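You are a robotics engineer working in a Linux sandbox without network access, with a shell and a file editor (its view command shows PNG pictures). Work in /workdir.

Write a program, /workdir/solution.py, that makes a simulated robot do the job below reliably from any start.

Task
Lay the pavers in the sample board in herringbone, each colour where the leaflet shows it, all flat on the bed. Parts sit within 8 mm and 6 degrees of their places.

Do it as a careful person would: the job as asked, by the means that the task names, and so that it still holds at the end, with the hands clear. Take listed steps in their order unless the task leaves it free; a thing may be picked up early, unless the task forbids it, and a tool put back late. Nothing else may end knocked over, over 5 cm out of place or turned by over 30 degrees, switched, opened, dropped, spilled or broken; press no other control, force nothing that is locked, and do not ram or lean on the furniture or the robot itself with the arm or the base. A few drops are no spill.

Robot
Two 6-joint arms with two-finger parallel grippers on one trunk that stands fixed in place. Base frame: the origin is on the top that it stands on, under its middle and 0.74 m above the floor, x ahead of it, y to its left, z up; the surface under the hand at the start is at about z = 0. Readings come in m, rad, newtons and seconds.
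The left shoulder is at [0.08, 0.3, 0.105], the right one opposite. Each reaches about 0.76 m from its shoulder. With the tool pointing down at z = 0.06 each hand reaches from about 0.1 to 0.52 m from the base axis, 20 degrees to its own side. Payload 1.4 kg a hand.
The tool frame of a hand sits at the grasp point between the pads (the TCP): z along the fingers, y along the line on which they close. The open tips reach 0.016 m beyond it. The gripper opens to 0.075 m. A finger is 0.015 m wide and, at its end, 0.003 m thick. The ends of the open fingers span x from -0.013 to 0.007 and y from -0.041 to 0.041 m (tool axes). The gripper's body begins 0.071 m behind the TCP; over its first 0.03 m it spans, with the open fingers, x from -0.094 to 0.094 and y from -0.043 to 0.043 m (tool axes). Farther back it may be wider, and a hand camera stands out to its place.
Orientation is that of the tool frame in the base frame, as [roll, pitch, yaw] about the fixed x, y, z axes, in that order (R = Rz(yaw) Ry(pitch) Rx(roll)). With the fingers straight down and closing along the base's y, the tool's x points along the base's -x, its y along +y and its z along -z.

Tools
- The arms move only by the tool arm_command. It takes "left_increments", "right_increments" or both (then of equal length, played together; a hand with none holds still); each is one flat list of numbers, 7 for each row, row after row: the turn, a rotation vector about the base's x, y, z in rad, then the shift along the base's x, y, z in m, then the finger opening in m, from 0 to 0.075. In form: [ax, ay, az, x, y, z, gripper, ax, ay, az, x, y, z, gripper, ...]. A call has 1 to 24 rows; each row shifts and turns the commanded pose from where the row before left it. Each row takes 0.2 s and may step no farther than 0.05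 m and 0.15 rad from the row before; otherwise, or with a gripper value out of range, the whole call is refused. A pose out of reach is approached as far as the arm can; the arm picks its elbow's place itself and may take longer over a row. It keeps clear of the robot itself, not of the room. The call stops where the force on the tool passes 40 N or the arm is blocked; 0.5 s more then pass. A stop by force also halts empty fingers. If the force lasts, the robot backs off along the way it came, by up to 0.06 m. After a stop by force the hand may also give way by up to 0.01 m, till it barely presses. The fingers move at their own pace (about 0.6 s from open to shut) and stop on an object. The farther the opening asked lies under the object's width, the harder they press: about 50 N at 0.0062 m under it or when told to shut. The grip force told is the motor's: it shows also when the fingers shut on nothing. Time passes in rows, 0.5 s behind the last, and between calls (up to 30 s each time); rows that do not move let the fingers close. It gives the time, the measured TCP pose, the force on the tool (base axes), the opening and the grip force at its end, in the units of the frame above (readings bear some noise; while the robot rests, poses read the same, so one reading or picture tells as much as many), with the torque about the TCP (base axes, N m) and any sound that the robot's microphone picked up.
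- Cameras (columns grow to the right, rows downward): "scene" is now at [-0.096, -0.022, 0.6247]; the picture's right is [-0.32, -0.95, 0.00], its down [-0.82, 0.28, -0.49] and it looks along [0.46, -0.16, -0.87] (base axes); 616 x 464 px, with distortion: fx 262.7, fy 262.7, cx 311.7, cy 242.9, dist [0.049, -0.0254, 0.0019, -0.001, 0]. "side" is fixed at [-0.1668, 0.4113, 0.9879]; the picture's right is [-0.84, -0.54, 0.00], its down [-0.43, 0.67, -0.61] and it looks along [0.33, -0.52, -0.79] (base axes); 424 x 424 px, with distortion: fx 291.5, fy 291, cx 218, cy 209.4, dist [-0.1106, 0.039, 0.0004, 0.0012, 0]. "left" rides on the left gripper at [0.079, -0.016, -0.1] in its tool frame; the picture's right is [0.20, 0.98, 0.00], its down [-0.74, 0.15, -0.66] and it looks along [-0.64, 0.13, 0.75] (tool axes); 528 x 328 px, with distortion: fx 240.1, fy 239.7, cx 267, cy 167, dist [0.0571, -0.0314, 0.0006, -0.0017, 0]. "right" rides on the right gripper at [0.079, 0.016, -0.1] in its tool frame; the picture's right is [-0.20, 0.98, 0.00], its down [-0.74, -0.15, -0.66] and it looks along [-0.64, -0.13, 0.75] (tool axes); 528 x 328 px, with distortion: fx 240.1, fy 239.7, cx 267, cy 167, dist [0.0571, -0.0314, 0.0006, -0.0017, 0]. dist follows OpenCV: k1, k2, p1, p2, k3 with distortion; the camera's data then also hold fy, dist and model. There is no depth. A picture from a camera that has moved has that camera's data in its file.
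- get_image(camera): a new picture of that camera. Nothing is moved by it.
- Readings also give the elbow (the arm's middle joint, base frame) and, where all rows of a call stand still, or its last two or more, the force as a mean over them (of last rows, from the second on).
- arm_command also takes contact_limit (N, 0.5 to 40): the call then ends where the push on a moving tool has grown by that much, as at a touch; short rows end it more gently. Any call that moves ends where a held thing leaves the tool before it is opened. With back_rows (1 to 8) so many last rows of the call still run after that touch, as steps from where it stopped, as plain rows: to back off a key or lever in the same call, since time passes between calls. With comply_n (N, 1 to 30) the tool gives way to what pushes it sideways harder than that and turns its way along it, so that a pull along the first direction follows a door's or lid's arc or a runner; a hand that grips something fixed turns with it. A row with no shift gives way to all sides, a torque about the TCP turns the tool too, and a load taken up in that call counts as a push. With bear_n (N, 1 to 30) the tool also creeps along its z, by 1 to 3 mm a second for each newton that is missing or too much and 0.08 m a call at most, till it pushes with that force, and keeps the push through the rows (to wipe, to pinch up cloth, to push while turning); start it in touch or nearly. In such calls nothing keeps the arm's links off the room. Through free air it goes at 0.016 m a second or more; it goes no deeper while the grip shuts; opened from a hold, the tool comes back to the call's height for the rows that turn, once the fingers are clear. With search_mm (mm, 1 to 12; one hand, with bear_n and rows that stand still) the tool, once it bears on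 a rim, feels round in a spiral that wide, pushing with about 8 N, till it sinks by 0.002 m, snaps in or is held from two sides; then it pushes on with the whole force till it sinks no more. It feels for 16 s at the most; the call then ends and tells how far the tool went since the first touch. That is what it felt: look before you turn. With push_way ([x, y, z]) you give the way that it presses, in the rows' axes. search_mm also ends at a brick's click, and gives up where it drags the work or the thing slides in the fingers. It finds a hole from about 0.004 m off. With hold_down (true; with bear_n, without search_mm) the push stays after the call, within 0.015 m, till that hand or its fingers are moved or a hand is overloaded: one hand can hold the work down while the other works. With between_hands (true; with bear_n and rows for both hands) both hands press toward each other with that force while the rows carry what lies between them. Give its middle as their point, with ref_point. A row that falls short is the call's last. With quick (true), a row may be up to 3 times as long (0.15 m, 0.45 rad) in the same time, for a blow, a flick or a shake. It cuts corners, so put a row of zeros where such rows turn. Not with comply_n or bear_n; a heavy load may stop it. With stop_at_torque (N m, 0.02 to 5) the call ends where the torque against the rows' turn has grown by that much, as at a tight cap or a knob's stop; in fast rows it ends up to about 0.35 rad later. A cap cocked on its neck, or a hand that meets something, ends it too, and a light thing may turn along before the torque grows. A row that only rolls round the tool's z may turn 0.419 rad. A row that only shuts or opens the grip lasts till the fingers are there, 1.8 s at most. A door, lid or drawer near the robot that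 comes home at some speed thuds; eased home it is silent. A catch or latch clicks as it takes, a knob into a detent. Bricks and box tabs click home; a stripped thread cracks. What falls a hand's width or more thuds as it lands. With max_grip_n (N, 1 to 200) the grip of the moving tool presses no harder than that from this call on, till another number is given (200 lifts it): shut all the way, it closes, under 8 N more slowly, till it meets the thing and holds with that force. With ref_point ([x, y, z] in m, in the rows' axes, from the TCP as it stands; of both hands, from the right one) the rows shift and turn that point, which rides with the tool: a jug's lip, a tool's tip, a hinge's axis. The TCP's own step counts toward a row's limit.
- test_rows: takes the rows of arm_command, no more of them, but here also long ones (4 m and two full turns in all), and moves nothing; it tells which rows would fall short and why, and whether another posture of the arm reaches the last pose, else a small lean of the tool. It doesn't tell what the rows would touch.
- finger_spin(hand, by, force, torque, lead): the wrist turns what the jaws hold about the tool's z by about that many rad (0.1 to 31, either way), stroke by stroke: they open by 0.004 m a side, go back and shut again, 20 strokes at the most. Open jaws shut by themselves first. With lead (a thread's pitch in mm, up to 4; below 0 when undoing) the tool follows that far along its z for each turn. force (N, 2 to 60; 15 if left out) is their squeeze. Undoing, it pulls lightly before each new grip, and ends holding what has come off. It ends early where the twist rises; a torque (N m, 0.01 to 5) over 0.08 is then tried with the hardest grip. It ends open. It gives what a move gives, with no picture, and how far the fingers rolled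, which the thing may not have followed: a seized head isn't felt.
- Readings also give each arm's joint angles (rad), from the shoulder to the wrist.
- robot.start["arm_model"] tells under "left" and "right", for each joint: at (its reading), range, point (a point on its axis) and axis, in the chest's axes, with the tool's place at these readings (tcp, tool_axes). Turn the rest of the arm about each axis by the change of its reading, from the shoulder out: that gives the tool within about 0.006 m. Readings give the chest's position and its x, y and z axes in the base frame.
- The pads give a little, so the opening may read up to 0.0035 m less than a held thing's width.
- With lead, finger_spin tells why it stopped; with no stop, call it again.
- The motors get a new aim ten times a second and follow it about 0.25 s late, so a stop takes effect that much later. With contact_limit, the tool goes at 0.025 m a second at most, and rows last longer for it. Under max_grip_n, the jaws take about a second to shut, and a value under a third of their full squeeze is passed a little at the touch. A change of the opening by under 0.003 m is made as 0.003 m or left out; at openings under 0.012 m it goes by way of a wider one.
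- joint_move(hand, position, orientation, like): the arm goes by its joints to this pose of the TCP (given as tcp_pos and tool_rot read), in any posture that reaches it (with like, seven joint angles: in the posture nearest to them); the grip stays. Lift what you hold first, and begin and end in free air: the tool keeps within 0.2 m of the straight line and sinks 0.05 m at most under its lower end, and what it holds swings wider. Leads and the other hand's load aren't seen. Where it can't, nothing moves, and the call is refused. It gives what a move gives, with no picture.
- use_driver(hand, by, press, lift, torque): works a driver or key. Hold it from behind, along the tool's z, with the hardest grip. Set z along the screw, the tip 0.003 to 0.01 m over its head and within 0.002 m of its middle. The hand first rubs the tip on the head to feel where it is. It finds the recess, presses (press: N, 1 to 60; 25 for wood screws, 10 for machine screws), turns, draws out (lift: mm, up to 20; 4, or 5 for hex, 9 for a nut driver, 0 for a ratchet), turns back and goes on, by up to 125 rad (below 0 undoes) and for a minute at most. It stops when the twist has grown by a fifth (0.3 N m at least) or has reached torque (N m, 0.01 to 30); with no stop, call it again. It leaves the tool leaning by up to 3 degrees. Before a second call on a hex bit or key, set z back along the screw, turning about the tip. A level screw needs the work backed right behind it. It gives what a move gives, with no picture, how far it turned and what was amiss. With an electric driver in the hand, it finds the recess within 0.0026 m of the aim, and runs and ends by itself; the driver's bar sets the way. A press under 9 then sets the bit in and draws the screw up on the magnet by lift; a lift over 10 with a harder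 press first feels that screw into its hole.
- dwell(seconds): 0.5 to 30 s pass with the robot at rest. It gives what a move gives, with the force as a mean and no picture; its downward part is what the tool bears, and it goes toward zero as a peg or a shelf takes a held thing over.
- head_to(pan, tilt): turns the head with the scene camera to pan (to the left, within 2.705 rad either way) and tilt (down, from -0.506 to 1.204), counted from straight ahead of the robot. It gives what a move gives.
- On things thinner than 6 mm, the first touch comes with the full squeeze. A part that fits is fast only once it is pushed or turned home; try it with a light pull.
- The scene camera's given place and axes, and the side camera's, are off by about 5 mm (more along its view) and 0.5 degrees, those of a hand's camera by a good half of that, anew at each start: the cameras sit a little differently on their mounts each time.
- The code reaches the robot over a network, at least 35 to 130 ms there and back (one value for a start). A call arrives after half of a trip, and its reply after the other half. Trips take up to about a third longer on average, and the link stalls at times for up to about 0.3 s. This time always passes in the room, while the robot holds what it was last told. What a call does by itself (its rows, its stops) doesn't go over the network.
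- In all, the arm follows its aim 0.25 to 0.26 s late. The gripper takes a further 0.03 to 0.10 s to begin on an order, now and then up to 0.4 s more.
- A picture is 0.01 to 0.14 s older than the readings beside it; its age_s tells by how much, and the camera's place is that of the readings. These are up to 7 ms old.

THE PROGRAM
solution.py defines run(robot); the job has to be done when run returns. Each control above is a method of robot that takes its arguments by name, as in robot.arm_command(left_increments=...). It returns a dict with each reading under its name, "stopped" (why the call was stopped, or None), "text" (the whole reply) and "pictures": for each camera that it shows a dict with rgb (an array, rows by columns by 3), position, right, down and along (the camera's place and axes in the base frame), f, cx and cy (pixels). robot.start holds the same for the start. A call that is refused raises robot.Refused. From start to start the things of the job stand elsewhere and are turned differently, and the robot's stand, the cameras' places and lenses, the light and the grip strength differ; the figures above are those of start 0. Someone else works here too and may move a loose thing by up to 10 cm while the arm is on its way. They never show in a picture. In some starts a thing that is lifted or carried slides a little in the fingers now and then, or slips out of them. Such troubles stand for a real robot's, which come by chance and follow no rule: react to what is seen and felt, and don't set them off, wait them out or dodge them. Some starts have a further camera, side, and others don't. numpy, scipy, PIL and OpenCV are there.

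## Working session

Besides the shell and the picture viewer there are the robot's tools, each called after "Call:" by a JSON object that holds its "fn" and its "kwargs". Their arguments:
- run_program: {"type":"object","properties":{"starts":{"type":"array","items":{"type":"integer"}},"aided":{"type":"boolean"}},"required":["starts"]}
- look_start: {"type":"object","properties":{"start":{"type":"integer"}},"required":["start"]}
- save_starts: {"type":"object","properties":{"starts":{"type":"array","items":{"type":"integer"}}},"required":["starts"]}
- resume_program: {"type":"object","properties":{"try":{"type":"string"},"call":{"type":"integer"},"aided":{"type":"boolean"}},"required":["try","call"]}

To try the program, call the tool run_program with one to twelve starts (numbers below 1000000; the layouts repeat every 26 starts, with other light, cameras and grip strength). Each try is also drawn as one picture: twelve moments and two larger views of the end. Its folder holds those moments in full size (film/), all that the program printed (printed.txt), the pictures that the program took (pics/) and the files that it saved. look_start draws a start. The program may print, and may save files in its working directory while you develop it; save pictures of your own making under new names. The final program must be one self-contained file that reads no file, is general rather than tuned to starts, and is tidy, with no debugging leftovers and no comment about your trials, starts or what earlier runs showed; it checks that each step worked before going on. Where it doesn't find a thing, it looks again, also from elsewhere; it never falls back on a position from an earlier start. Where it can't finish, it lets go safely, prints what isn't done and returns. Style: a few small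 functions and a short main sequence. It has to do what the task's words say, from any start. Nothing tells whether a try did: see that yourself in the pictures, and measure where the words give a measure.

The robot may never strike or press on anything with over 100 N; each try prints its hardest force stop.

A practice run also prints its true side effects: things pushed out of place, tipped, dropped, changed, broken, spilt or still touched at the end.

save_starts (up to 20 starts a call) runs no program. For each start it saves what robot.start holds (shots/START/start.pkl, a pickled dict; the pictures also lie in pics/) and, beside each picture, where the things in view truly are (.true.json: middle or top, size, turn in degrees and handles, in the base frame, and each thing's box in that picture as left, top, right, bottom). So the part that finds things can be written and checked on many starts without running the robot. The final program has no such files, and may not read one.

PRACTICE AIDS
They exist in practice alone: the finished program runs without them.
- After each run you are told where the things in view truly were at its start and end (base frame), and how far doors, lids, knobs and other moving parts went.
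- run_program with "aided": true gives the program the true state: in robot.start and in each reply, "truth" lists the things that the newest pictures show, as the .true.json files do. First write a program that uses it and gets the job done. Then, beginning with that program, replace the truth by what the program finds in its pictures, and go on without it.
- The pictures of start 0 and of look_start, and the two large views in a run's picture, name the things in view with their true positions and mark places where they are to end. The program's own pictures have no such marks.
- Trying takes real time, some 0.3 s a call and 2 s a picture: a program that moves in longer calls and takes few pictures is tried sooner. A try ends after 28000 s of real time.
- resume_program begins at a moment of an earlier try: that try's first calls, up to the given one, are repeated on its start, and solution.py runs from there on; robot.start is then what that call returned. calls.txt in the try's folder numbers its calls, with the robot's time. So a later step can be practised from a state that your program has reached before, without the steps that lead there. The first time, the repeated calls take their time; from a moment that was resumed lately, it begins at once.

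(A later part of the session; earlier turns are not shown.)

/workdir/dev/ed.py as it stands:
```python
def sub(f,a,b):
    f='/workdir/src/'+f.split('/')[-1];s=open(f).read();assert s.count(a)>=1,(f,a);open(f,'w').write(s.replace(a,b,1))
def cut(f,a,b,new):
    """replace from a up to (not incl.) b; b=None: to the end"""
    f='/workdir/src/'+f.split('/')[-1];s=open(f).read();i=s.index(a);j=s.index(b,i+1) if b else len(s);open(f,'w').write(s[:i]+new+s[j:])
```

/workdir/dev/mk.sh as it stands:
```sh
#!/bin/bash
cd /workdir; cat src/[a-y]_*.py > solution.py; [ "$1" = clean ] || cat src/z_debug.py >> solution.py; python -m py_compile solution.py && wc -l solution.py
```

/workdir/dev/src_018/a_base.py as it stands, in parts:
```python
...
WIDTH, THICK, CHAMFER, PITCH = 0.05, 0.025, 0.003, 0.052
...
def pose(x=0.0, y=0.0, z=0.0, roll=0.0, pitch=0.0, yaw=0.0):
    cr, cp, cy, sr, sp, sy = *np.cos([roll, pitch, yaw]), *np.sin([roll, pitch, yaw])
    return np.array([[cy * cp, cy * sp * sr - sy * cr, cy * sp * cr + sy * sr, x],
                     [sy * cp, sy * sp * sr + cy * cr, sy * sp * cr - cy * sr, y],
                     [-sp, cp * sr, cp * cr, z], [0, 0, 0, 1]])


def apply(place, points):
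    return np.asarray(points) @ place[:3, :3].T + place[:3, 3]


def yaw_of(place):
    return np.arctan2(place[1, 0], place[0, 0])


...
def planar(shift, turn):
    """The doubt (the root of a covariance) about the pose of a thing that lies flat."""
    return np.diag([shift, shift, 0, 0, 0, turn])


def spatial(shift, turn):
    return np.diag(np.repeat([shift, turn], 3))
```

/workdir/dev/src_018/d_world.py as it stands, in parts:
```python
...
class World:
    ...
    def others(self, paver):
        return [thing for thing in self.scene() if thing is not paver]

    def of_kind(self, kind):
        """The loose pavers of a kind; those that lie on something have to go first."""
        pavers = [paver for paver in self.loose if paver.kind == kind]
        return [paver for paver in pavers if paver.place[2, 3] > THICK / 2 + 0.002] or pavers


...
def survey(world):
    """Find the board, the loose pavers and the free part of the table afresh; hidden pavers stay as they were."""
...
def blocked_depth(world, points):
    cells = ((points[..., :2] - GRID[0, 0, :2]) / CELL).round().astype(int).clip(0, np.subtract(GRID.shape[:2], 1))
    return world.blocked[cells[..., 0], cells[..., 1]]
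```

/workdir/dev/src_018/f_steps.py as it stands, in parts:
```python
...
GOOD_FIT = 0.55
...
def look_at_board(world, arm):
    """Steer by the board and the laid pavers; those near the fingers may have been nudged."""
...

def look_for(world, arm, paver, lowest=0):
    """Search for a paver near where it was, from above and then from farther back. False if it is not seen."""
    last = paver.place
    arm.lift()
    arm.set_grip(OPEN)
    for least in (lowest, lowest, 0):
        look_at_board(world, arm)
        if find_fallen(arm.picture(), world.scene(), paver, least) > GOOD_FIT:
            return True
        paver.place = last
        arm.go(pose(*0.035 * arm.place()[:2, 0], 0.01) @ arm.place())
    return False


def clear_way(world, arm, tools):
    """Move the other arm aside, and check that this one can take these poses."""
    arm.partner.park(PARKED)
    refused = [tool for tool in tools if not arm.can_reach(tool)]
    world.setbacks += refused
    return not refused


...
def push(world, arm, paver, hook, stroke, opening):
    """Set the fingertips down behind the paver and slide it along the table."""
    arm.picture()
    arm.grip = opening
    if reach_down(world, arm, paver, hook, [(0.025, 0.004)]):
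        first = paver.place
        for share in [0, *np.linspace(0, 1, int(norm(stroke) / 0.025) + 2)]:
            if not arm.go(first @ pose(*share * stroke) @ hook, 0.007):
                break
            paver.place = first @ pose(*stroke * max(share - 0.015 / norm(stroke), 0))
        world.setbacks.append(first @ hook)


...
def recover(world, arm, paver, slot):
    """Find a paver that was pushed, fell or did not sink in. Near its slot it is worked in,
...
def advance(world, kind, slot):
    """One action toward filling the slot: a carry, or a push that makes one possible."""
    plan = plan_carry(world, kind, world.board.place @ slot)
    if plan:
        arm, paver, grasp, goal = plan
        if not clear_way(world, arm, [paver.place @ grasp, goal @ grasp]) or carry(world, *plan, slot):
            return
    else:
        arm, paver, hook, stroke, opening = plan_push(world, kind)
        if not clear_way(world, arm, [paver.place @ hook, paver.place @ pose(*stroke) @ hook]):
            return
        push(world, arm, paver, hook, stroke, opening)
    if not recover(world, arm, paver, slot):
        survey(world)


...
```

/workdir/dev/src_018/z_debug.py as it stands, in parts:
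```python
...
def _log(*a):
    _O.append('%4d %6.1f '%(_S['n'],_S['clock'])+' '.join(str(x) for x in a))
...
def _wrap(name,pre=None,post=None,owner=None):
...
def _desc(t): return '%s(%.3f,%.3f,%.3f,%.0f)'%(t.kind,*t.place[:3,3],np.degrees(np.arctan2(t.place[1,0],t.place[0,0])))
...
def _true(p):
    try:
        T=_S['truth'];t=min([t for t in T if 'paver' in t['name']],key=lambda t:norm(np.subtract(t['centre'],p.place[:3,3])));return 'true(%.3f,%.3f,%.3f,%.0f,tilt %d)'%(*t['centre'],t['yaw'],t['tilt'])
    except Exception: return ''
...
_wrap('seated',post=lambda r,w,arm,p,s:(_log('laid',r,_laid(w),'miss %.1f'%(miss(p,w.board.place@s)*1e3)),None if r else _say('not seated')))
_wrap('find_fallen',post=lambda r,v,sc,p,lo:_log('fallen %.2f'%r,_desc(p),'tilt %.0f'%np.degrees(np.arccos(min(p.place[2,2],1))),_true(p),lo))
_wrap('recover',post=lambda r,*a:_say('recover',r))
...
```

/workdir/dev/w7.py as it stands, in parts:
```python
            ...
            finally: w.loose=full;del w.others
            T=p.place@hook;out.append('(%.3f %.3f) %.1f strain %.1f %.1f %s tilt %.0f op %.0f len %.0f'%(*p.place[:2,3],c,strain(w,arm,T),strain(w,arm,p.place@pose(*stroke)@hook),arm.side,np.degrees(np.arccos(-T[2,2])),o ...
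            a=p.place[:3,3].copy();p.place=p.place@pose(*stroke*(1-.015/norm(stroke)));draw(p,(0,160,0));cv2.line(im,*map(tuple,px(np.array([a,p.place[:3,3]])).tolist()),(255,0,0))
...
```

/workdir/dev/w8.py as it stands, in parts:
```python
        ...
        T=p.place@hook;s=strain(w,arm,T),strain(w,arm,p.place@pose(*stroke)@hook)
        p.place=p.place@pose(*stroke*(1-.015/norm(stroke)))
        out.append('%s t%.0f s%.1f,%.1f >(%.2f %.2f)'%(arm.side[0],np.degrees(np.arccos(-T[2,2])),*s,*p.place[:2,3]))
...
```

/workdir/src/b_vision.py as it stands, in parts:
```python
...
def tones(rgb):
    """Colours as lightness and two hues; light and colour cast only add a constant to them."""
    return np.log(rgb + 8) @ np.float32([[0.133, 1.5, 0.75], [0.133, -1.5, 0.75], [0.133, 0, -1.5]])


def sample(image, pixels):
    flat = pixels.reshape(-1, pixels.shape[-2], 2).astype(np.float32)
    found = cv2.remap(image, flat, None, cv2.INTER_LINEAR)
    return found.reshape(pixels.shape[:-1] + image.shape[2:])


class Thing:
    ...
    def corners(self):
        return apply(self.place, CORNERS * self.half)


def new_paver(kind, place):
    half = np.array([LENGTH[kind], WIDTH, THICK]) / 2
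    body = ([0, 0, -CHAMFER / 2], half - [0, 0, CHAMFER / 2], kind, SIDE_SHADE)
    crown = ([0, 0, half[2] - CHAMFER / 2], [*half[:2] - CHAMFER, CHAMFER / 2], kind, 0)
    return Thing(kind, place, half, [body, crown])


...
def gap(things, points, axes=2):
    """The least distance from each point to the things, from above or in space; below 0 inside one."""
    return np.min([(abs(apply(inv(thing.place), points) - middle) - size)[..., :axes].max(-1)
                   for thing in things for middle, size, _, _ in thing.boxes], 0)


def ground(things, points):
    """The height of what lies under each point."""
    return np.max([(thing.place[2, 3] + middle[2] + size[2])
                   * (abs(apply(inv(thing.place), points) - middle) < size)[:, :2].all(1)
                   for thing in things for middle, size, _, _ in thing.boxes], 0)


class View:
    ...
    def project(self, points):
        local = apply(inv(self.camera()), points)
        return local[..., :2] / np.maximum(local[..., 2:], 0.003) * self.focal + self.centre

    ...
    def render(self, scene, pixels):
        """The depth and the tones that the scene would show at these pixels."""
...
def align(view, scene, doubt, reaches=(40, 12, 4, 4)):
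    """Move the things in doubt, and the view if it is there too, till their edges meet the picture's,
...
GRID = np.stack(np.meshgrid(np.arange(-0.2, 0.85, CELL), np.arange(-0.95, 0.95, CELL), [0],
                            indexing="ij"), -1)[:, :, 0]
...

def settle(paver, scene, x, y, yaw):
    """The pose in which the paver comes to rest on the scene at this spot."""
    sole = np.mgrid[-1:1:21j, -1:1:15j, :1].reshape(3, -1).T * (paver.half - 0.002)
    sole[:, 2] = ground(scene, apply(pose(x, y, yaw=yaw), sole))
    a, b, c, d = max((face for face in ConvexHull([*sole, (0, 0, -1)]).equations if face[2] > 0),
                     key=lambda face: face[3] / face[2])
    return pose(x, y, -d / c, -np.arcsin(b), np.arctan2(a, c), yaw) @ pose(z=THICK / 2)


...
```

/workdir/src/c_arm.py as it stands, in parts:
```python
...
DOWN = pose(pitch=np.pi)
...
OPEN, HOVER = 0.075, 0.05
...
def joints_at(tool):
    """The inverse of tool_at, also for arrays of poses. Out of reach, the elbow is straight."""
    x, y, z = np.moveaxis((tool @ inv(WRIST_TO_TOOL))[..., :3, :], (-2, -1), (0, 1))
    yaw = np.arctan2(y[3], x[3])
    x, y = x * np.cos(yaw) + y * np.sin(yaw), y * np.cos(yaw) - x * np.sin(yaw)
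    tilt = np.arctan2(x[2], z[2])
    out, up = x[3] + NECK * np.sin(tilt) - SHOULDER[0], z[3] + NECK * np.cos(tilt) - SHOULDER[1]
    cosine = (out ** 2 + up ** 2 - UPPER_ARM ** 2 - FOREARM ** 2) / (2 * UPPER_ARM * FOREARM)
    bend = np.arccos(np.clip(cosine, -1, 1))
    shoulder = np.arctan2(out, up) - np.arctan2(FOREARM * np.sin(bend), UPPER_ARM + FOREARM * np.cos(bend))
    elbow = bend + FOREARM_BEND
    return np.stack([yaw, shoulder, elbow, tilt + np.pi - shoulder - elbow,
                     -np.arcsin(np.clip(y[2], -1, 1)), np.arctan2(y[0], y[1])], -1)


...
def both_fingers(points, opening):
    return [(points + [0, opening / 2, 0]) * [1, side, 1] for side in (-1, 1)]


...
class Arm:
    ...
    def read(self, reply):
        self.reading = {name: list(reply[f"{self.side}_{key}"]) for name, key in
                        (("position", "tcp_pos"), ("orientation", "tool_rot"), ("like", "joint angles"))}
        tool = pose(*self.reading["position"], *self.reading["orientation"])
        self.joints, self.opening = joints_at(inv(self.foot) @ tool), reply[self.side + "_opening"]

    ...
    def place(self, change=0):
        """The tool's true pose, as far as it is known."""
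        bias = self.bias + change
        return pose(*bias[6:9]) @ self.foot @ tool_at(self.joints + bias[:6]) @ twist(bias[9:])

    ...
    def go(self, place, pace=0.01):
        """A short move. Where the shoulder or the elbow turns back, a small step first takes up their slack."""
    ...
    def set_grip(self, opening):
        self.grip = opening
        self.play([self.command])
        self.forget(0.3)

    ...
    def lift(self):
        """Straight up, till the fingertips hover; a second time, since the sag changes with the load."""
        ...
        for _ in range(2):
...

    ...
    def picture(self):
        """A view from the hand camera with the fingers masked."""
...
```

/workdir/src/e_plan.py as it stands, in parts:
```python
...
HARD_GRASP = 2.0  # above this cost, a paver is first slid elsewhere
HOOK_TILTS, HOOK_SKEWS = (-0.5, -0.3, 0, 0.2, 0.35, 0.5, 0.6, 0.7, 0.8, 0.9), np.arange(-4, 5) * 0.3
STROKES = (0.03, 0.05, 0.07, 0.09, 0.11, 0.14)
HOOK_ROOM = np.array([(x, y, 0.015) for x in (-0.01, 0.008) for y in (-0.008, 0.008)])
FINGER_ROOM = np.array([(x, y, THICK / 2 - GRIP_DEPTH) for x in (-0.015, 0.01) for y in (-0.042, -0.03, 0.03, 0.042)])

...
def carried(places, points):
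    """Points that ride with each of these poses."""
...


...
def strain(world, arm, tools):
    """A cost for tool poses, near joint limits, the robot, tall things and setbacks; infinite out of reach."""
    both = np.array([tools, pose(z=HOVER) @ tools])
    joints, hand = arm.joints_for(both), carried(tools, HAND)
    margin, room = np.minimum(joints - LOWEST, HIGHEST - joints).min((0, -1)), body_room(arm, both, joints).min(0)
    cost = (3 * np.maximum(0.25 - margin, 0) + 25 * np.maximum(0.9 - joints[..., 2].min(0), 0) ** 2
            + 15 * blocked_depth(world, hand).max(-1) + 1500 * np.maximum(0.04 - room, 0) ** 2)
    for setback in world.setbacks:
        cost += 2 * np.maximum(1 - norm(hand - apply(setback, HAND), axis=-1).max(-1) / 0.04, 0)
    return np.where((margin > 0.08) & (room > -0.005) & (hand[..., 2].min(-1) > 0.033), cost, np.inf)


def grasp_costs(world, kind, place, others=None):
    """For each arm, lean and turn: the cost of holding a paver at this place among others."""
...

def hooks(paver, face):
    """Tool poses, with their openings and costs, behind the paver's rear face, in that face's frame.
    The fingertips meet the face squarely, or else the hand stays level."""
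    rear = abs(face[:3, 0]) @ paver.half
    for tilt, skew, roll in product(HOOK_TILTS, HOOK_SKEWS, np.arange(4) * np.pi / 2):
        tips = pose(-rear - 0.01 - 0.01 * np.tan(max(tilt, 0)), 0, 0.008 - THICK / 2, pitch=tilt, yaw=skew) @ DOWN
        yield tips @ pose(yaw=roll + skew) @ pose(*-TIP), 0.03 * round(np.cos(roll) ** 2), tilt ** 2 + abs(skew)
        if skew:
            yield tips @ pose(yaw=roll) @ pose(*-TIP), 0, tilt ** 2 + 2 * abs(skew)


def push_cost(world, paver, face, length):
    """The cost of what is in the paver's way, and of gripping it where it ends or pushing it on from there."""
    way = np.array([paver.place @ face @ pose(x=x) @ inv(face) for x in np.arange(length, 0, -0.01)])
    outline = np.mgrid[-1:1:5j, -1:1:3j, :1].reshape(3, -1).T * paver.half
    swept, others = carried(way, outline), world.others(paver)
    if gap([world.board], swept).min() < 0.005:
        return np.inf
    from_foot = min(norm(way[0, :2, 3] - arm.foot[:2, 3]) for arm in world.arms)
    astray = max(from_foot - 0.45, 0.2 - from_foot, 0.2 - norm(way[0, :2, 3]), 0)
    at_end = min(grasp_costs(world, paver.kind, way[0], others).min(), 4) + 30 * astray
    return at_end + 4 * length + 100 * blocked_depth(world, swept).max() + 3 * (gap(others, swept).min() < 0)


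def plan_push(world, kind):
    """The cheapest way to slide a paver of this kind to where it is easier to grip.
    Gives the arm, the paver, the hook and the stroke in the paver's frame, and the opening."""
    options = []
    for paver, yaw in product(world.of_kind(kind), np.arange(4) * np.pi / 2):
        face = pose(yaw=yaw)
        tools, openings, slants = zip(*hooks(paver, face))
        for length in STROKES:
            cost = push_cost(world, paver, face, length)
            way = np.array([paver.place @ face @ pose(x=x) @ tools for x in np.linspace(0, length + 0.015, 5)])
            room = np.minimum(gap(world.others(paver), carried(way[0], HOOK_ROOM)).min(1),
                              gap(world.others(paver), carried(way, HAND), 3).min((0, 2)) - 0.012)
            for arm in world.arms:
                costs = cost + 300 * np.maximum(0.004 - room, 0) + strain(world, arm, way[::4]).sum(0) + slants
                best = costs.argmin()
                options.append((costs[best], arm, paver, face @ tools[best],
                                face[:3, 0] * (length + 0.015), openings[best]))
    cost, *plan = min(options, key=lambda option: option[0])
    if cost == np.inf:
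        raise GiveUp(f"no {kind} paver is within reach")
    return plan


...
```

```bash
cd /workdir; cat > /tmp/e.py <<'E'
exec(open('dev/ed.py').read())
cut('e_plan.py','def hooks','def push_cost','''def hooks():
    """Tool poses that put the fingers just behind the origin, on the table, for a push along x; with their
    openings and costs. The fingertips face that way squarely, or else the hand stays level."""
    for tilt, skew, roll, square in product(HOOK_TILTS, HOOK_SKEWS, np.arange(4) * np.pi / 2, (True, False)):
        tool = pose(pitch=tilt, yaw=skew) @ DOWN @ pose(yaw=roll + square * skew)
        opening = 0.03 * (square and abs(skew) < 0.5) * round(np.cos(roll) ** 2)
        points = apply(tool, np.vstack(both_fingers(SHANK, opening)))
        x, y, z = points[points[:, 2] < points[:, 2].min() + 0.018].T
        touch = y[x > x.max() - 0.004].mean()
        yield pose(-x.max() - HOOK_GAP, -touch, 0.005 - z.min()) @ tool, opening, tilt ** 2 + abs(skew) + 0.2 * (not square)


''')
sub('e_plan.py','''STROKES = (0.03, 0.05, 0.07, 0.09, 0.11, 0.14)
''','''HOOK_GAP, STROKES = 0.01, (0.03, 0.05, 0.07, 0.09, 0.11, 0.14)
''')
sub('e_plan.py','''    options = []
    for paver, yaw in product(world.of_kind(kind), np.arange(4) * np.pi / 2):
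        face = pose(yaw=yaw)
        tools, openings, slants = zip(*hooks(paver, face))
''','''    options, (at_origin, openings, slants) = [], zip(*hooks())
    for paver, yaw in product(world.of_kind(kind), np.arange(4) * np.pi / 2):
        face = pose(yaw=yaw)
        tools = pose(-abs(face[:3, 0]) @ paver.half, 0, -THICK / 2) @ at_origin
''')
sub('e_plan.py','np.linspace(0, length + 0.015, 5)','np.linspace(0, length + HOOK_GAP, 5)')
sub('e_plan.py','face[:3, 0] * (length + 0.015)','face[:3, 0] * (length + HOOK_GAP)')
sub('f_steps.py','share - 0.015 / norm(stroke)','share - HOOK_GAP / norm(stroke)')
sub('e_plan.py','''HOOK_ROOM = np.array([(x, y, 0.015) for x in (-0.01, 0.008) for y in (-0.008, 0.008)])
''','''SHANK = np.array([(x, 3 + up / 7, 15 - up) for up in range(0, 40, 4) for x in (8, min(-13, -4 - 0.7 * up))]) * 1e-3
''')
sub('e_plan.py','''gap(world.others(paver), carried(way[0], HOOK_ROOM)).min(1),''','''gap(world.others(paver), carried(way[0], SHANK), 3).min(1) - 0.003,''')
E
python /tmp/e.py; sed -i 's/1-.015\/norm/1-HOOK_GAP\/norm/; s/norm(stroke)\*1e3-15/norm(stroke)*1e3-10/' dev/w7.py dev/w8.py; python dev/w8.py far 0 30 > /tmp/1.txt & python dev/w7.py 2 > /tmp/2.txt; wait; sort -k5 /tmp/1.txt; cat /tmp/2.txt
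```

```text
85.77904629707336
buff (0.53 -0.65) r 0.584 rel 43 r t46 s0.0,0.0 >(0.39 -0.67) 0.3
buff (0.57 -0.00) r 0.595 rel -0 r t40 s0.0,0.0 >(0.45 -0.07) 0.1
red (0.61 -0.54) r 0.600 rel 60 r t40 s0.0,0.0 >(0.53 -0.43) 0.4
buff (0.64 -0.15) r 0.603 rel 6 r t40 s0.1,0.0 >(0.51 -0.20) 0.1
red (0.65 -0.16) r 0.604 rel -22 r t52 s0.0,0.3 >(0.51 -0.14) 0.1
buff (0.39 -0.82) r 0.614 rel -62 r t46 s0.0,0.0 >(0.27 -0.75) 0.4
red (0.60 -0.00) r 0.617 rel 14 r t52 s0.1,0.0 >(0.50 -0.10) 0.1
buff (0.60 -0.61) r 0.619 rel 27 r t46 s0.0,0.0 >(0.46 -0.60) 0.8
buff (0.58 -0.65) r 0.622 rel 45 r t46 s0.0,0.0 >(0.55 -0.51) | r t34 s0.1,0.0 >(0.44 -0.53) 0.1
red (0.66 -0.45) r 0.623 rel 83 r t46 s0.1,0.0 >(0.53 -0.40) | r t20 s0.0,0.0 >(0.47 -0.38) 0.1
red (0.61 -0.01) r 0.624 rel -4 l t52 s0.0,0.2 >(0.49 -0.07) 0.1
red (0.61 0.01) r 0.626 rel -86 l t52 s0.0,0.0 >(0.53 0.12) 1.0
red (0.66 -0.12) r 0.628 rel 76 r t52 s0.0,0.0 >(0.52 -0.12) 0.3
buff (0.67 -0.46) r 0.633 rel -30 r t52 s0.0,0.0 >(0.57 -0.36) | r t34 s0.0,0.0 >(0.51 -0.30) 0.1
red (0.62 -0.60) r 0.637 rel -23 r t52 s0.0,0.0 >(0.51 -0.69) | r t46 s0.1,0.0 >(0.42 -0.58) 0.1
red (0.55 -0.72) r 0.642 rel 75 r t52 s0.1,0.0 >(0.47 -0.60) 0.3
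red (0.70 -0.27) r 0.645 rel 65 r t52 s0.2,0.0 >(0.58 -0.22) 0.7
red (0.60 -0.66) r 0.647 rel -66 r t52 s0.4,0.0 >(0.46 -0.64) 0.6
red (0.71 -0.30) r 0.649 rel -24 r t52 s0.0,0.0 >(0.66 -0.40) | r t52 s0.0,0.0 >(0.54 -0.34) 0.1
red (0.70 -0.20) r 0.651 rel 5 r t46 s0.0,0.0 >(0.70 -0.17) | r t46 s0.0,0.0 >(0.69 -0.15) | r t46 s0.0,0.1 >(0.68 -0.12) | r t46 s0.0,0.0 >(0.69 -0.15) | r t46 s0.0,0.1 >(0.68 -0.12) | r t46 s0.0,0.0 >(0.69 -0.15) inf
buff (0.48 -0.80) r 0.652 rel 81 r t52 s1.5,0.0 >(0.41 -0.68) | r t20 s0.0,0.0 >(0.37 -0.62) 0.1
red (0.46 -0.81) r 0.653 rel 64 r t52 s0.9,0.0 >(0.44 -0.71) 0.8
buff (0.38 -0.89) r 0.666 rel -85 r t52 s0.0,0.0 >(0.40 -0.87) | r t46 s0.1,0.0 >(0.43 -0.85) | r t46 s0.0,0.1 >(0.40 -0.87) | r t46 s0.1,0.0 >(0.43 -0.85) | r t46 s0.0,0.1 >(0.40 -0.87) | r t46 s0.1,0.0 >(0.43 -0.85) inf
buff (0.36 -0.89) r 0.666 rel 76 r t52 s0.0,0.2 >(0.34 -0.90) | r t52 s4.1,0.0 >(0.30 -0.76) | r t20 s0.1,0.0 >(0.28 -0.68) 0.1
buff (0.52 -0.78) r 0.666 rel 83 r t52 s0.0,0.0 >(0.50 -0.80) | r t46 s0.1,0.0 >(0.48 -0.81) | r t46 s0.0,0.0 >(0.45 -0.83) | r t46 s0.0,0.1 >(0.48 -0.81) | r t46 s0.0,0.0 >(0.45 -0.83) | r t46 s0.0,0.1 >(0.48 -0.81) inf
red (0.70 -0.48) r 0.669 rel 30 r t52 s0.7,0.4 >(0.68 -0.39) | r t52 s1.3,0.4 >(0.55 -0.43) 1.1
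red (0.70 -0.11) r 0.671 rel 47 r t52 s3.3,0.5 >(0.61 -0.06) | r t52 s0.0,0.0 >(0.54 -0.19) 1.8
buff (0.71 -0.13) r 0.672 rel -88 r t52 s0.0,0.0 >(0.70 -0.10) | r t52 s0.0,0.0 >(0.71 -0.13) | r t52 s0.0,0.0 >(0.70 -0.10) | r t52 s0.0,0.0 >(0.71 -0.13) | r t52 s0.0,0.0 >(0.70 -0.10) | r t52 s0.0,0.0 >(0.71 -0.13) inf
buff (0.72 -0.42) r 0.674 rel -23 r t52 s0.8,0.0 >(0.67 -0.49) | r t52 s0.2,0.0 >(0.56 -0.42) 0.3
red (0.67 -0.59) r 0.680 rel 59 FAIL inf
0 red ['(0.561 0.102) inf strain 0.1 0.0 left tilt 40 op 0 len 110'] 0.1
0 red ['(0.533 -0.602) inf strain 0.2 0.0 right tilt 46 op 0 len 140'] 0.1
0 buff ['(0.400 -0.772) inf strain 0.0 0.0 right tilt 46 op 0 len 90'] 0.5
0 buff ['(0.504 -0.691) inf strain 0.1 0.0 right tilt 40 op 0 len 140'] 0.2
1 red ['(0.577 -0.532) inf strain 0.0 0.0 right tilt 40 op 0 len 70'] 0.2
1 buff ['(0.510 -0.707) inf strain 0.0 0.0 right tilt 46 op 0 len 140'] 0.3
2 red ['(0.518 0.039) inf strain 0.0 0.0 left tilt 34 op 0 len 90'] 0.1
2 red ['(0.529 -0.542) inf strain 0.0 0.0 right tilt 46 op 0 len 70'] 0.2
2 red ['(0.327 -0.779) inf strain 0.0 0.0 right tilt 46 op 0 len 140'] 0.1
2 red ['(0.566 -0.689) inf strain 0.1 0.0 right tilt 52 op 0 len 50', '(0.528 -0.656) inf strain 0.0 0.0 right tilt 40 op 0 len 140'] 2.0
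3 red ['(0.589 -0.341) inf strain 0.0 0.0 right tilt 34 op 0 len 90'] 0.1
3 red ['(0.596 0.304) inf strain 0.0 0.0 left tilt 40 op 0 len 110'] 0.7
4 red ['(0.572 -0.277) 2.1 strain 0.0 0.0 right tilt 29 op 0 len 70'] 0.1
4 buff ['(0.552 0.513) inf strain 0.0 0.0 left tilt 34 op 0 len 110'] 0.1
5 buff ['(0.586 0.142) inf strain 0.0 0.0 left tilt 34 op 0 len 110'] 0.1
5 red ['(0.607 0.002) inf strain 0.1 0.0 left tilt 46 op 0 len 140'] 0.5
5 buff ['(0.510 -0.732) inf strain 0.0 0.0 right tilt 46 op 0 len 110', '(0.404 -0.704) inf strain 0.0 0.0 right tilt 29 op 0 len 90'] 0.4
6 red ['(0.583 0.283) inf strain 0.0 0.0 left tilt 29 op 0 len 90'] 0.1
7 red ['(0.166 -0.333) inf strain 1.2 1.0 right tilt 29 op 0 len 140'] 0.0
7 red ['(0.592 0.383) inf strain 0.1 0.0 left tilt 40 op 0 len 90'] 0.1
8 red ['(0.560 -0.558) inf strain 0.1 0.0 right tilt 34 op 0 len 90'] 0.3
8 red ['(0.604 0.133) inf strain 0.1 0.0 left tilt 46 op 0 len 140'] 0.1
9 red ['(0.591 0.096) inf strain 0.0 0.0 left tilt 34 op 0 len 140'] 0.2
9 red ['(0.577 -0.570) inf strain 0.1 0.0 right tilt 34 op 0 len 90'] 0.8
10 red ['(0.120 0.166) inf strain 0.1 0.0 right tilt 11 op 0 len 50'] 0.7
10 red ['(0.519 -0.094) inf strain 0.0 0.0 right tilt 20 op 0 len 90'] 0.1
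10 red ['(0.366 0.720) inf strain 0.0 0.0 left tilt 40 op 0 len 70'] 0.1
10 buff ['(0.467 0.625) inf strain 0.0 0.0 left tilt 34 op 0 len 110'] 0.1
10 buff ['(0.598 -0.235) inf strain 0.0 0.0 right tilt 29 op 0 len 110'] 0.1
10 red ['(0.674 0.492) inf strain 0.1 0.0 left tilt 52 op 0 len 140'] 0.7
11 red ['(0.570 -0.539) inf strain 0.0 0.0 right tilt 40 op 0 len 90'] 0.1
11 red ['(0.419 -0.747) inf strain 0.0 0.0 right tilt 46 op 0 len 140'] 0.6
12 red ['(0.542 0.694) inf strain 0.6 0.4 left tilt 52 op 0 len 90', '(0.504 0.612) inf strain 0.0 0.0 left tilt 40 op 0 len 140'] 0.1
13 red ['(0.519 0.541) inf strain 0.0 0.0 left tilt 40 op 0 len 90'] 0.1
13 red ['(0.305 0.793) inf strain 0.0 0.1 left tilt 29 op 0 len 90'] 0.7
13 red ['(0.643 0.592) inf strain 1.8 0.0 left tilt 52 op 0 len 140', '(0.526 0.516) inf strain 0.2 0.0 left tilt 20 op 0 len 50', '(0.484 0.489) 3.2 strain 0.0 0.0 left tilt 17 op 0 len 30', '(0.509 0.505) inf strain 0.0 0.0 left tilt 17 op 0 len 50'] inf
14 red ['(0.570 -0.264) inf strain 0.1 0.0 right tilt 29 op 0 len 90'] 0.1
14 buff ['(0.544 0.595) inf strain 0.0 0.0 left tilt 34 op 0 len 140'] 0.6
15 buff ['(0.570 -0.358) 2.2 strain 0.1 0.0 right tilt 20 op 0 len 70'] 0.1
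16 buff ['(0.484 0.658) inf strain 0.0 0.0 left tilt 46 op 0 len 90'] 0.2
17 red ['(0.557 0.439) inf strain 0.1 0.0 left tilt 20 op 0 len 110'] 0.0
18 buff ['(0.608 -0.244) inf strain 0.0 0.0 right tilt 29 op 0 len 140'] 0.1
19 red ['(0.594 0.277) inf strain 0.0 0.1 left tilt 29 op 0 len 90'] 0.1
19 red ['(0.569 0.496) inf strain 0.0 0.0 left tilt 46 op 0 len 140'] 0.1
20 red ['(0.425 0.719) inf strain 0.0 0.0 left tilt 46 op 0 len 90'] 1.2
20 red ['(0.622 -0.048) inf strain 0.0 0.2 right tilt 46 op 0 len 140'] 1.1
20 red ['(0.555 0.673) inf strain 0.0 0.0 left tilt 46 op 0 len 140'] 0.2
21 buff ['(0.411 0.711) inf strain 0.0 0.0 left tilt 34 op 0 len 110'] 0.1
22 red ['(0.573 0.444) inf strain 0.1 0.1 left tilt 40 op 0 len 50'] 0.1
22 red ['(0.599 -0.233) inf strain 0.0 0.0 right tilt 40 op 0 len 110'] 0.2
23 red ['(0.064 0.145) 2.6 strain 0.4 0.5 right tilt 29 op 0 len 140'] 0.0
23 red ['(0.492 -0.730) inf strain 0.0 0.0 right tilt 46 op 0 len 140'] 0.5
24 buff ['(0.431 -0.792) inf strain 0.0 0.0 right tilt 46 op 0 len 140'] 1.0
25 buff ['(0.483 -0.647) inf strain 0.0 0.0 right tilt 46 op 0 len 140'] 0.1
25 red ['(0.617 -0.607) inf strain 0.1 0.0 right tilt 52 op 0 len 50', '(0.571 -0.588) inf strain 0.0 0.0 right tilt 40 op 0 len 110'] 2.0
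```

```bash
cd /workdir; cat > /tmp/e.py <<'E'
exec(open('dev/ed.py').read())
cut('e_plan.py','def hooks','def plan_push','''def hooks():
    """Tool poses that put the fingers just behind the origin, on the table, for a push along x; with their
    openings and costs. The fingertips face that way squarely, or else the hand stays level."""
    for tilt, skew, roll, square in product(HOOK_TILTS, HOOK_SKEWS, np.arange(4) * np.pi / 2, (True, False)):
        tool, height = pose(pitch=tilt, yaw=skew) @ DOWN @ pose(yaw=roll + square * skew), max(0.006, 0.012 * tilt)
        opening = 0.03 * (square and abs(skew) < 0.5) * round(np.cos(roll) ** 2)
        points = apply(tool, np.vstack(both_fingers(SHANK, opening)))
        x, y, z = points[points[:, 2] - points[:, 2].min() + height < THICK - CHAMFER].T
        behind = pose(-x.max() - HOOK_GAP, -y[x > x.max() - 0.004].mean(), height - z.min())
        yield behind @ tool, opening, 2 * tilt ** 4 + abs(skew) + 0.2 * (not square)


def remoteness(world, place):
    """How far a place lies outside the zone where the hands work easily."""
    from_foot = min(norm(place[:2, 3] - arm.foot[:2, 3]) for arm in world.arms)
    return max(from_foot - 0.47, 0.2 - from_foot, 0.2 - norm(place[:2, 3]), 0)


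def push_cost(world, paver, face, length):
    """The cost of what is in the paver's way, and of gripping it where it ends or pushing it on from there."""
    way = np.array([paver.place @ face @ pose(x=x) @ inv(face) for x in np.arange(length, 0, -0.01)])
    outline = np.mgrid[-1:1:5j, -1:1:3j, :1].reshape(3, -1).T * paver.half
    swept, others = carried(way, outline), world.others(paver)
    if gap([world.board], swept).min() < 0.005:
        return np.inf
    at_end, remote = grasp_costs(world, paver.kind, way[0], others).min(), remoteness(world, way[0])
    if at_end > HARD_GRASP - 0.5:
        at_end = 4 if remote < remoteness(world, paver.place) - 0.02 else 15
    return (at_end + 30 * remote + 4 * length + 100 * blocked_depth(world, swept).max()
            + 3 * (gap(others, swept).min() < 0))


''')
sub('e_plan.py','0.8, 0.9)','0.8, 0.9, 0.95)')
sub('e_plan.py','both = np.array([tools, pose(z=HOVER) @ tools])','both = np.array([tools, pose(z=THICK) @ tools])')
sub('e_plan.py','range(0, 40, 4)','range(0, 40, 2)')
E
python /tmp/e.py; python dev/w8.py far 0 40 > /tmp/1.txt & python dev/w7.py 2 > /tmp/2.txt; wait; sort -k5 /tmp/1.txt; grep -e "', '" -e FAIL -e 'tilt 5' /tmp/2.txt
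```

```text
90.37250185012817
buff (0.53 -0.65) r 0.584 rel 43 r t40 s0.0,0.0 >(0.39 -0.67) 0.1
buff (0.58 -0.03) r 0.587 rel -50 l t40 s0.2,0.0 >(0.45 0.02) 0.1
red (0.51 -0.69) r 0.592 rel -23 r t40 s0.3,0.0 >(0.45 -0.56) 0.1
buff (0.57 -0.00) r 0.595 rel -0 r t40 s0.0,0.0 >(0.45 -0.07) 0.1
red (0.61 -0.54) r 0.600 rel 60 r t34 s0.1,0.1 >(0.53 -0.43) 0.1
buff (0.64 -0.15) r 0.603 rel 6 r t40 s0.0,0.0 >(0.51 -0.20) 0.1
red (0.65 -0.16) r 0.604 rel -22 r t46 s0.1,0.4 >(0.51 -0.14) 0.1
red (0.66 -0.39) r 0.606 rel -75 r t40 s0.0,0.1 >(0.52 -0.40) 0.1
buff (0.39 -0.82) r 0.614 rel -62 r t40 s0.0,0.0 >(0.27 -0.75) 0.1
red (0.60 -0.00) r 0.617 rel 14 r t46 s0.4,0.0 >(0.50 -0.10) 0.1
buff (0.60 -0.61) r 0.619 rel 27 r t40 s0.1,0.0 >(0.46 -0.60) 0.2
red (0.57 -0.66) r 0.621 rel 3 r t52 s0.0,0.0 >(0.45 -0.58) 0.1
buff (0.58 -0.65) r 0.622 rel 45 r t40 s0.0,0.0 >(0.55 -0.51) | r t34 s0.0,0.0 >(0.46 -0.53) 0.1
red (0.60 -0.61) r 0.623 rel 57 r t40 s0.1,0.2 >(0.54 -0.48) | r t29 s0.1,0.0 >(0.51 -0.42) 0.1
red (0.66 -0.45) r 0.623 rel 83 r t46 s0.0,0.0 >(0.53 -0.40) 0.5
red (0.61 -0.01) r 0.624 rel -4 r t52 s0.0,0.0 >(0.49 -0.07) 0.1
red (0.61 0.01) r 0.626 rel -86 r t46 s0.0,0.0 >(0.49 -0.07) 1.1
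red (0.66 -0.12) r 0.628 rel 76 r t46 s0.0,0.0 >(0.52 -0.12) 0.2
buff (0.67 -0.46) r 0.633 rel -30 r t46 s0.0,0.0 >(0.57 -0.36) | r t29 s0.1,0.0 >(0.52 -0.31) 0.1
buff (0.69 -0.37) r 0.635 rel -29 r t46 s0.0,0.0 >(0.58 -0.28) | r t29 s0.1,0.0 >(0.52 -0.24) 0.1
red (0.62 -0.60) r 0.637 rel -23 r t54 s0.0,0.3 >(0.53 -0.49) 0.7
red (0.69 -0.21) r 0.641 rel 3 r t54 s0.9,0.0 >(0.56 -0.24) 0.1
red (0.55 -0.72) r 0.642 rel 75 r t46 s0.4,0.0 >(0.47 -0.60) 0.2
red (0.70 -0.27) r 0.645 rel 65 r t52 s0.0,0.0 >(0.58 -0.22) 0.7
red (0.60 -0.66) r 0.647 rel -66 r t52 s0.0,0.0 >(0.46 -0.64) 0.6
red (0.71 -0.30) r 0.649 rel -24 r t54 s1.1,0.4 >(0.58 -0.24) | r t34 s0.0,0.0 >(0.52 -0.21) 0.1
red (0.70 -0.20) r 0.651 rel 5 r t54 s3.3,0.0 >(0.57 -0.24) 0.4
buff (0.48 -0.80) r 0.652 rel 81 r t52 s0.0,0.0 >(0.41 -0.68) 0.6
red (0.46 -0.81) r 0.653 rel 64 r t52 s0.0,0.0 >(0.44 -0.71) 0.7
buff (0.37 -0.88) r 0.656 rel 87 r t54 s0.0,0.0 >(0.31 -0.75) 0.7
buff (0.38 -0.89) r 0.666 rel -85 r t54 s0.6,0.0 >(0.30 -0.77) | r t20 s0.0,0.0 >(0.26 -0.71) 0.1
buff (0.36 -0.89) r 0.666 rel 76 r t54 s0.2,0.0 >(0.33 -0.76) 1.9
buff (0.52 -0.78) r 0.666 rel 83 r t54 s0.5,0.0 >(0.44 -0.67) | r t20 s0.0,0.0 >(0.40 -0.61) 0.1
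red (0.70 -0.48) r 0.669 rel 30 r t52 s0.0,0.0 >(0.67 -0.35) | r t46 s0.0,0.2 >(0.53 -0.38) 0.1
red (0.70 -0.11) r 0.671 rel 47 r t54 s0.1,0.0 >(0.58 -0.05) | r t40 s0.1,0.0 >(0.52 -0.18) 0.1
buff (0.71 -0.13) r 0.672 rel -88 r t54 s2.3,0.0 >(0.58 -0.17) | r t29 s0.0,0.0 >(0.51 -0.19) 0.1
red (0.69 -0.53) r 0.673 rel 36 r t52 s0.1,0.4 >(0.65 -0.39) | r t46 s0.0,0.0 >(0.52 -0.43) 0.1
buff (0.72 -0.42) r 0.674 rel -23 r t54 s1.2,0.3 >(0.61 -0.34) 0.5
red (0.74 -0.32) r 0.676 rel -30 r t52 s0.3,0.0 >(0.66 -0.44) | r t52 s0.0,0.1 >(0.54 -0.37) 0.1
red (0.67 -0.59) r 0.680 rel 59 r t54 s1.1,0.0 >(0.60 -0.48) | r t34 s0.0,0.0 >(0.52 -0.36) 0.1
2 red ['(0.566 -0.689) inf strain 0.6 0.0 right tilt 46 op 0 len 90', '(0.498 -0.630) inf strain 0.0 0.0 right tilt 29 op 0 len 70'] 0.6
5 red ['(0.607 0.002) inf strain 0.0 0.0 right tilt 52 op 0 len 140'] 0.1
5 buff ['(0.510 -0.732) inf strain 0.3 0.0 right tilt 40 op 0 len 110', '(0.404 -0.704) inf strain 0.0 0.0 right tilt 29 op 0 len 90'] 0.2
12 red ['(0.542 0.694) inf strain 0.0 0.0 left tilt 52 op 0 len 90', '(0.504 0.612) inf strain 0.0 0.0 left tilt 29 op 0 len 140'] 0.1
13 red ['(0.643 0.592) inf strain 0.1 0.0 left tilt 52 op 0 len 140', '(0.526 0.516) inf strain 0.1 0.0 left tilt 20 op 0 len 30'] 0.5
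25 red ['(0.617 -0.607) inf strain 0.2 0.0 right tilt 46 op 0 len 70', '(0.552 -0.581) inf strain 0.1 0.0 right tilt 29 op 0 len 110', '(0.450 -0.540) 3.1 strain 0.1 0.0 right tilt 0 op 30 len 30'] 0.1
```

```bash
cd /workdir; cat > /tmp/e.py <<'E'
exec(open('dev/ed.py').read())
sub('c_arm.py','bend = np.arccos(np.clip(cosine, -1, 1))','bend = np.arccos(np.clip(cosine, -1, 0.987))')
sub('c_arm.py','Out of reach, the elbow is straight.','Out of reach, the arm points toward the pose.')
cut('b_vision.py','def settle',None,'')
s=open('src/d_world.py').read().rstrip('\n')+'''


def settle(paver, supports, x, y, yaw):
    """The pose in which the paver comes to rest on the table and the supports at this spot."""
    sole = np.mgrid[-1:1:21j, -1:1:15j, :1].reshape(3, -1).T * (paver.half - 0.002)
    sole[:, 2] = ground(supports, apply(pose(x, y, yaw=yaw), sole))
    a, b, c, d = max((face for face in ConvexHull([*sole, (0, 0, -1)]).equations if face[2] > 0),
                     key=lambda face: face[3] / face[2])
    return pose(x, y, -d / c, -np.arcsin(b), np.arctan2(a, c), yaw) @ pose(z=THICK / 2)


def find_fallen(world, view, lost, supports, lowest):
    """Search around a paver's last place, with its middle above lowest, for the resting pose that
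    best explains the colours in the view. Gives how well the edges fit there, and the pose."""
    scene, paver = world.scene(), new_paver(lost.kind, lost.place)
    pixels = view.project(GRID[norm(GRID - lost.place[:3, 3] * [1, 1, 0], axis=2) < 0.16] + [0, 0, THICK])
    pixels = pixels[sample(view.usable, pixels) > 0]
    if len(pixels) < 300:
        return 0, lost.place
    depth, expected = view.render(scene, pixels)
    seen = sample(tones(cv2.GaussianBlur(view.rgb, (0, 0), 1)), pixels)
    seen -= np.median(seen - expected, 0)
    unexplained = np.minimum(norm(seen - expected, axis=1), 0.5)

    def gain(spot):
        paver.place = settle(paver, supports, *spot)
        if paver.place[2, 3] < lowest or blocked_depth(world, paver.corners()).max() > 0.02:
            return -np.inf
        near, tone = view.render([paver], pixels)
        return (unexplained - np.minimum(norm(seen - tone, axis=1), 0.5)) @ (near < depth)

    random, spot = np.random.default_rng(0), [*lost.place[:2, 3], yaw_of(lost.place)]
    best = [(gain(spot), spot)]
    for spread in (0.035, 0.012, 0.006, 0.003, 0.0015):
        spots = [best[k % len(best)][1] + random.normal(size=3) * spread * [1, 1, 18] for k in range(300)]
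        best = sorted(best + [(gain(spot), spot) for spot in spots], key=lambda pair: -pair[0])[:15]
    paver.place = settle(paver, supports, *best[0][1])
    tilt = 0.3 * np.arccos(min(paver.place[2, 2], 1))
    fits = align(view, scene + [paver], {paver: planar(0.002, 0.04) + spatial(tilt / 100, tilt)}, (4, 4))
    return fits[paver], paver.place


'''
open('src/d_world.py','w').write(s)
cut('f_steps.py','def look_for','def clear_way','''def look_for(world, arm, paver, lowest=0):
    """Search for a paver near where it was, from above and then from farther back. False if it is not seen.
    It may lie on a loose paver, or have pushed that one away."""
    arm.lift()
    arm.set_grip(OPEN)
    for least in (lowest, lowest, 0):
        look_at_board(world, arm)
        view = arm.picture()
        fit, place = max((find_fallen(world, view, paver, supports, least) for supports in
                          ([world.board, *world.laid], world.scene())), key=lambda pair: pair[0])
        if fit > GOOD_FIT:
            paver.place = place
            return True
        arm.go(pose(*0.035 * arm.place()[:2, 0], 0.01) @ arm.place())
    return False


''')
sub('f_steps.py','''    if not recover(world, arm, paver, slot):
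        survey(world)
''','''    if not recover(world, arm, paver, slot) or any(
            gap([other], paver.corners()).min() < 0.012 for other in world.loose if other is not paver):
        survey(world)
''')
sub('z_debug.py','''_wrap('find_fallen',post=lambda r,v,sc,p,lo:_log('fallen %.2f'%r,_desc(p),'tilt %.0f'%np.degrees(np.arccos(min(p.place[2,2],1))),_true(p),lo))''',
'''def _post_fallen(r,w,v,p,su,lo):
    p=new_paver(p.kind,r[1]);_log('fallen %.2f'%r[0],_desc(p),'tilt %.0f'%np.degrees(np.arccos(min(p.place[2,2],1))),_true(p),lo)
_wrap('find_fallen',post=_post_fallen)''')
E
python /tmp/e.py; tail -c 300 src/b_vision.py | cat -A | tail -4; head -3 src/c_arm.py; dev/mk.sh
```

```text
                found.append(paver)$
    return {paver: align(view, known + found, {paver: doubt}, (4, 4))[paver] for paver in found}$
$
$
# ---------------------------------------------------------------- the arms

UPPER_ARM, FOREARM, FOREARM_BEND, NECK, SHOULDER = 0.264, 0.2522, 0.2402, 0.074, (0.02, 0.105)
1447 solution.py
```

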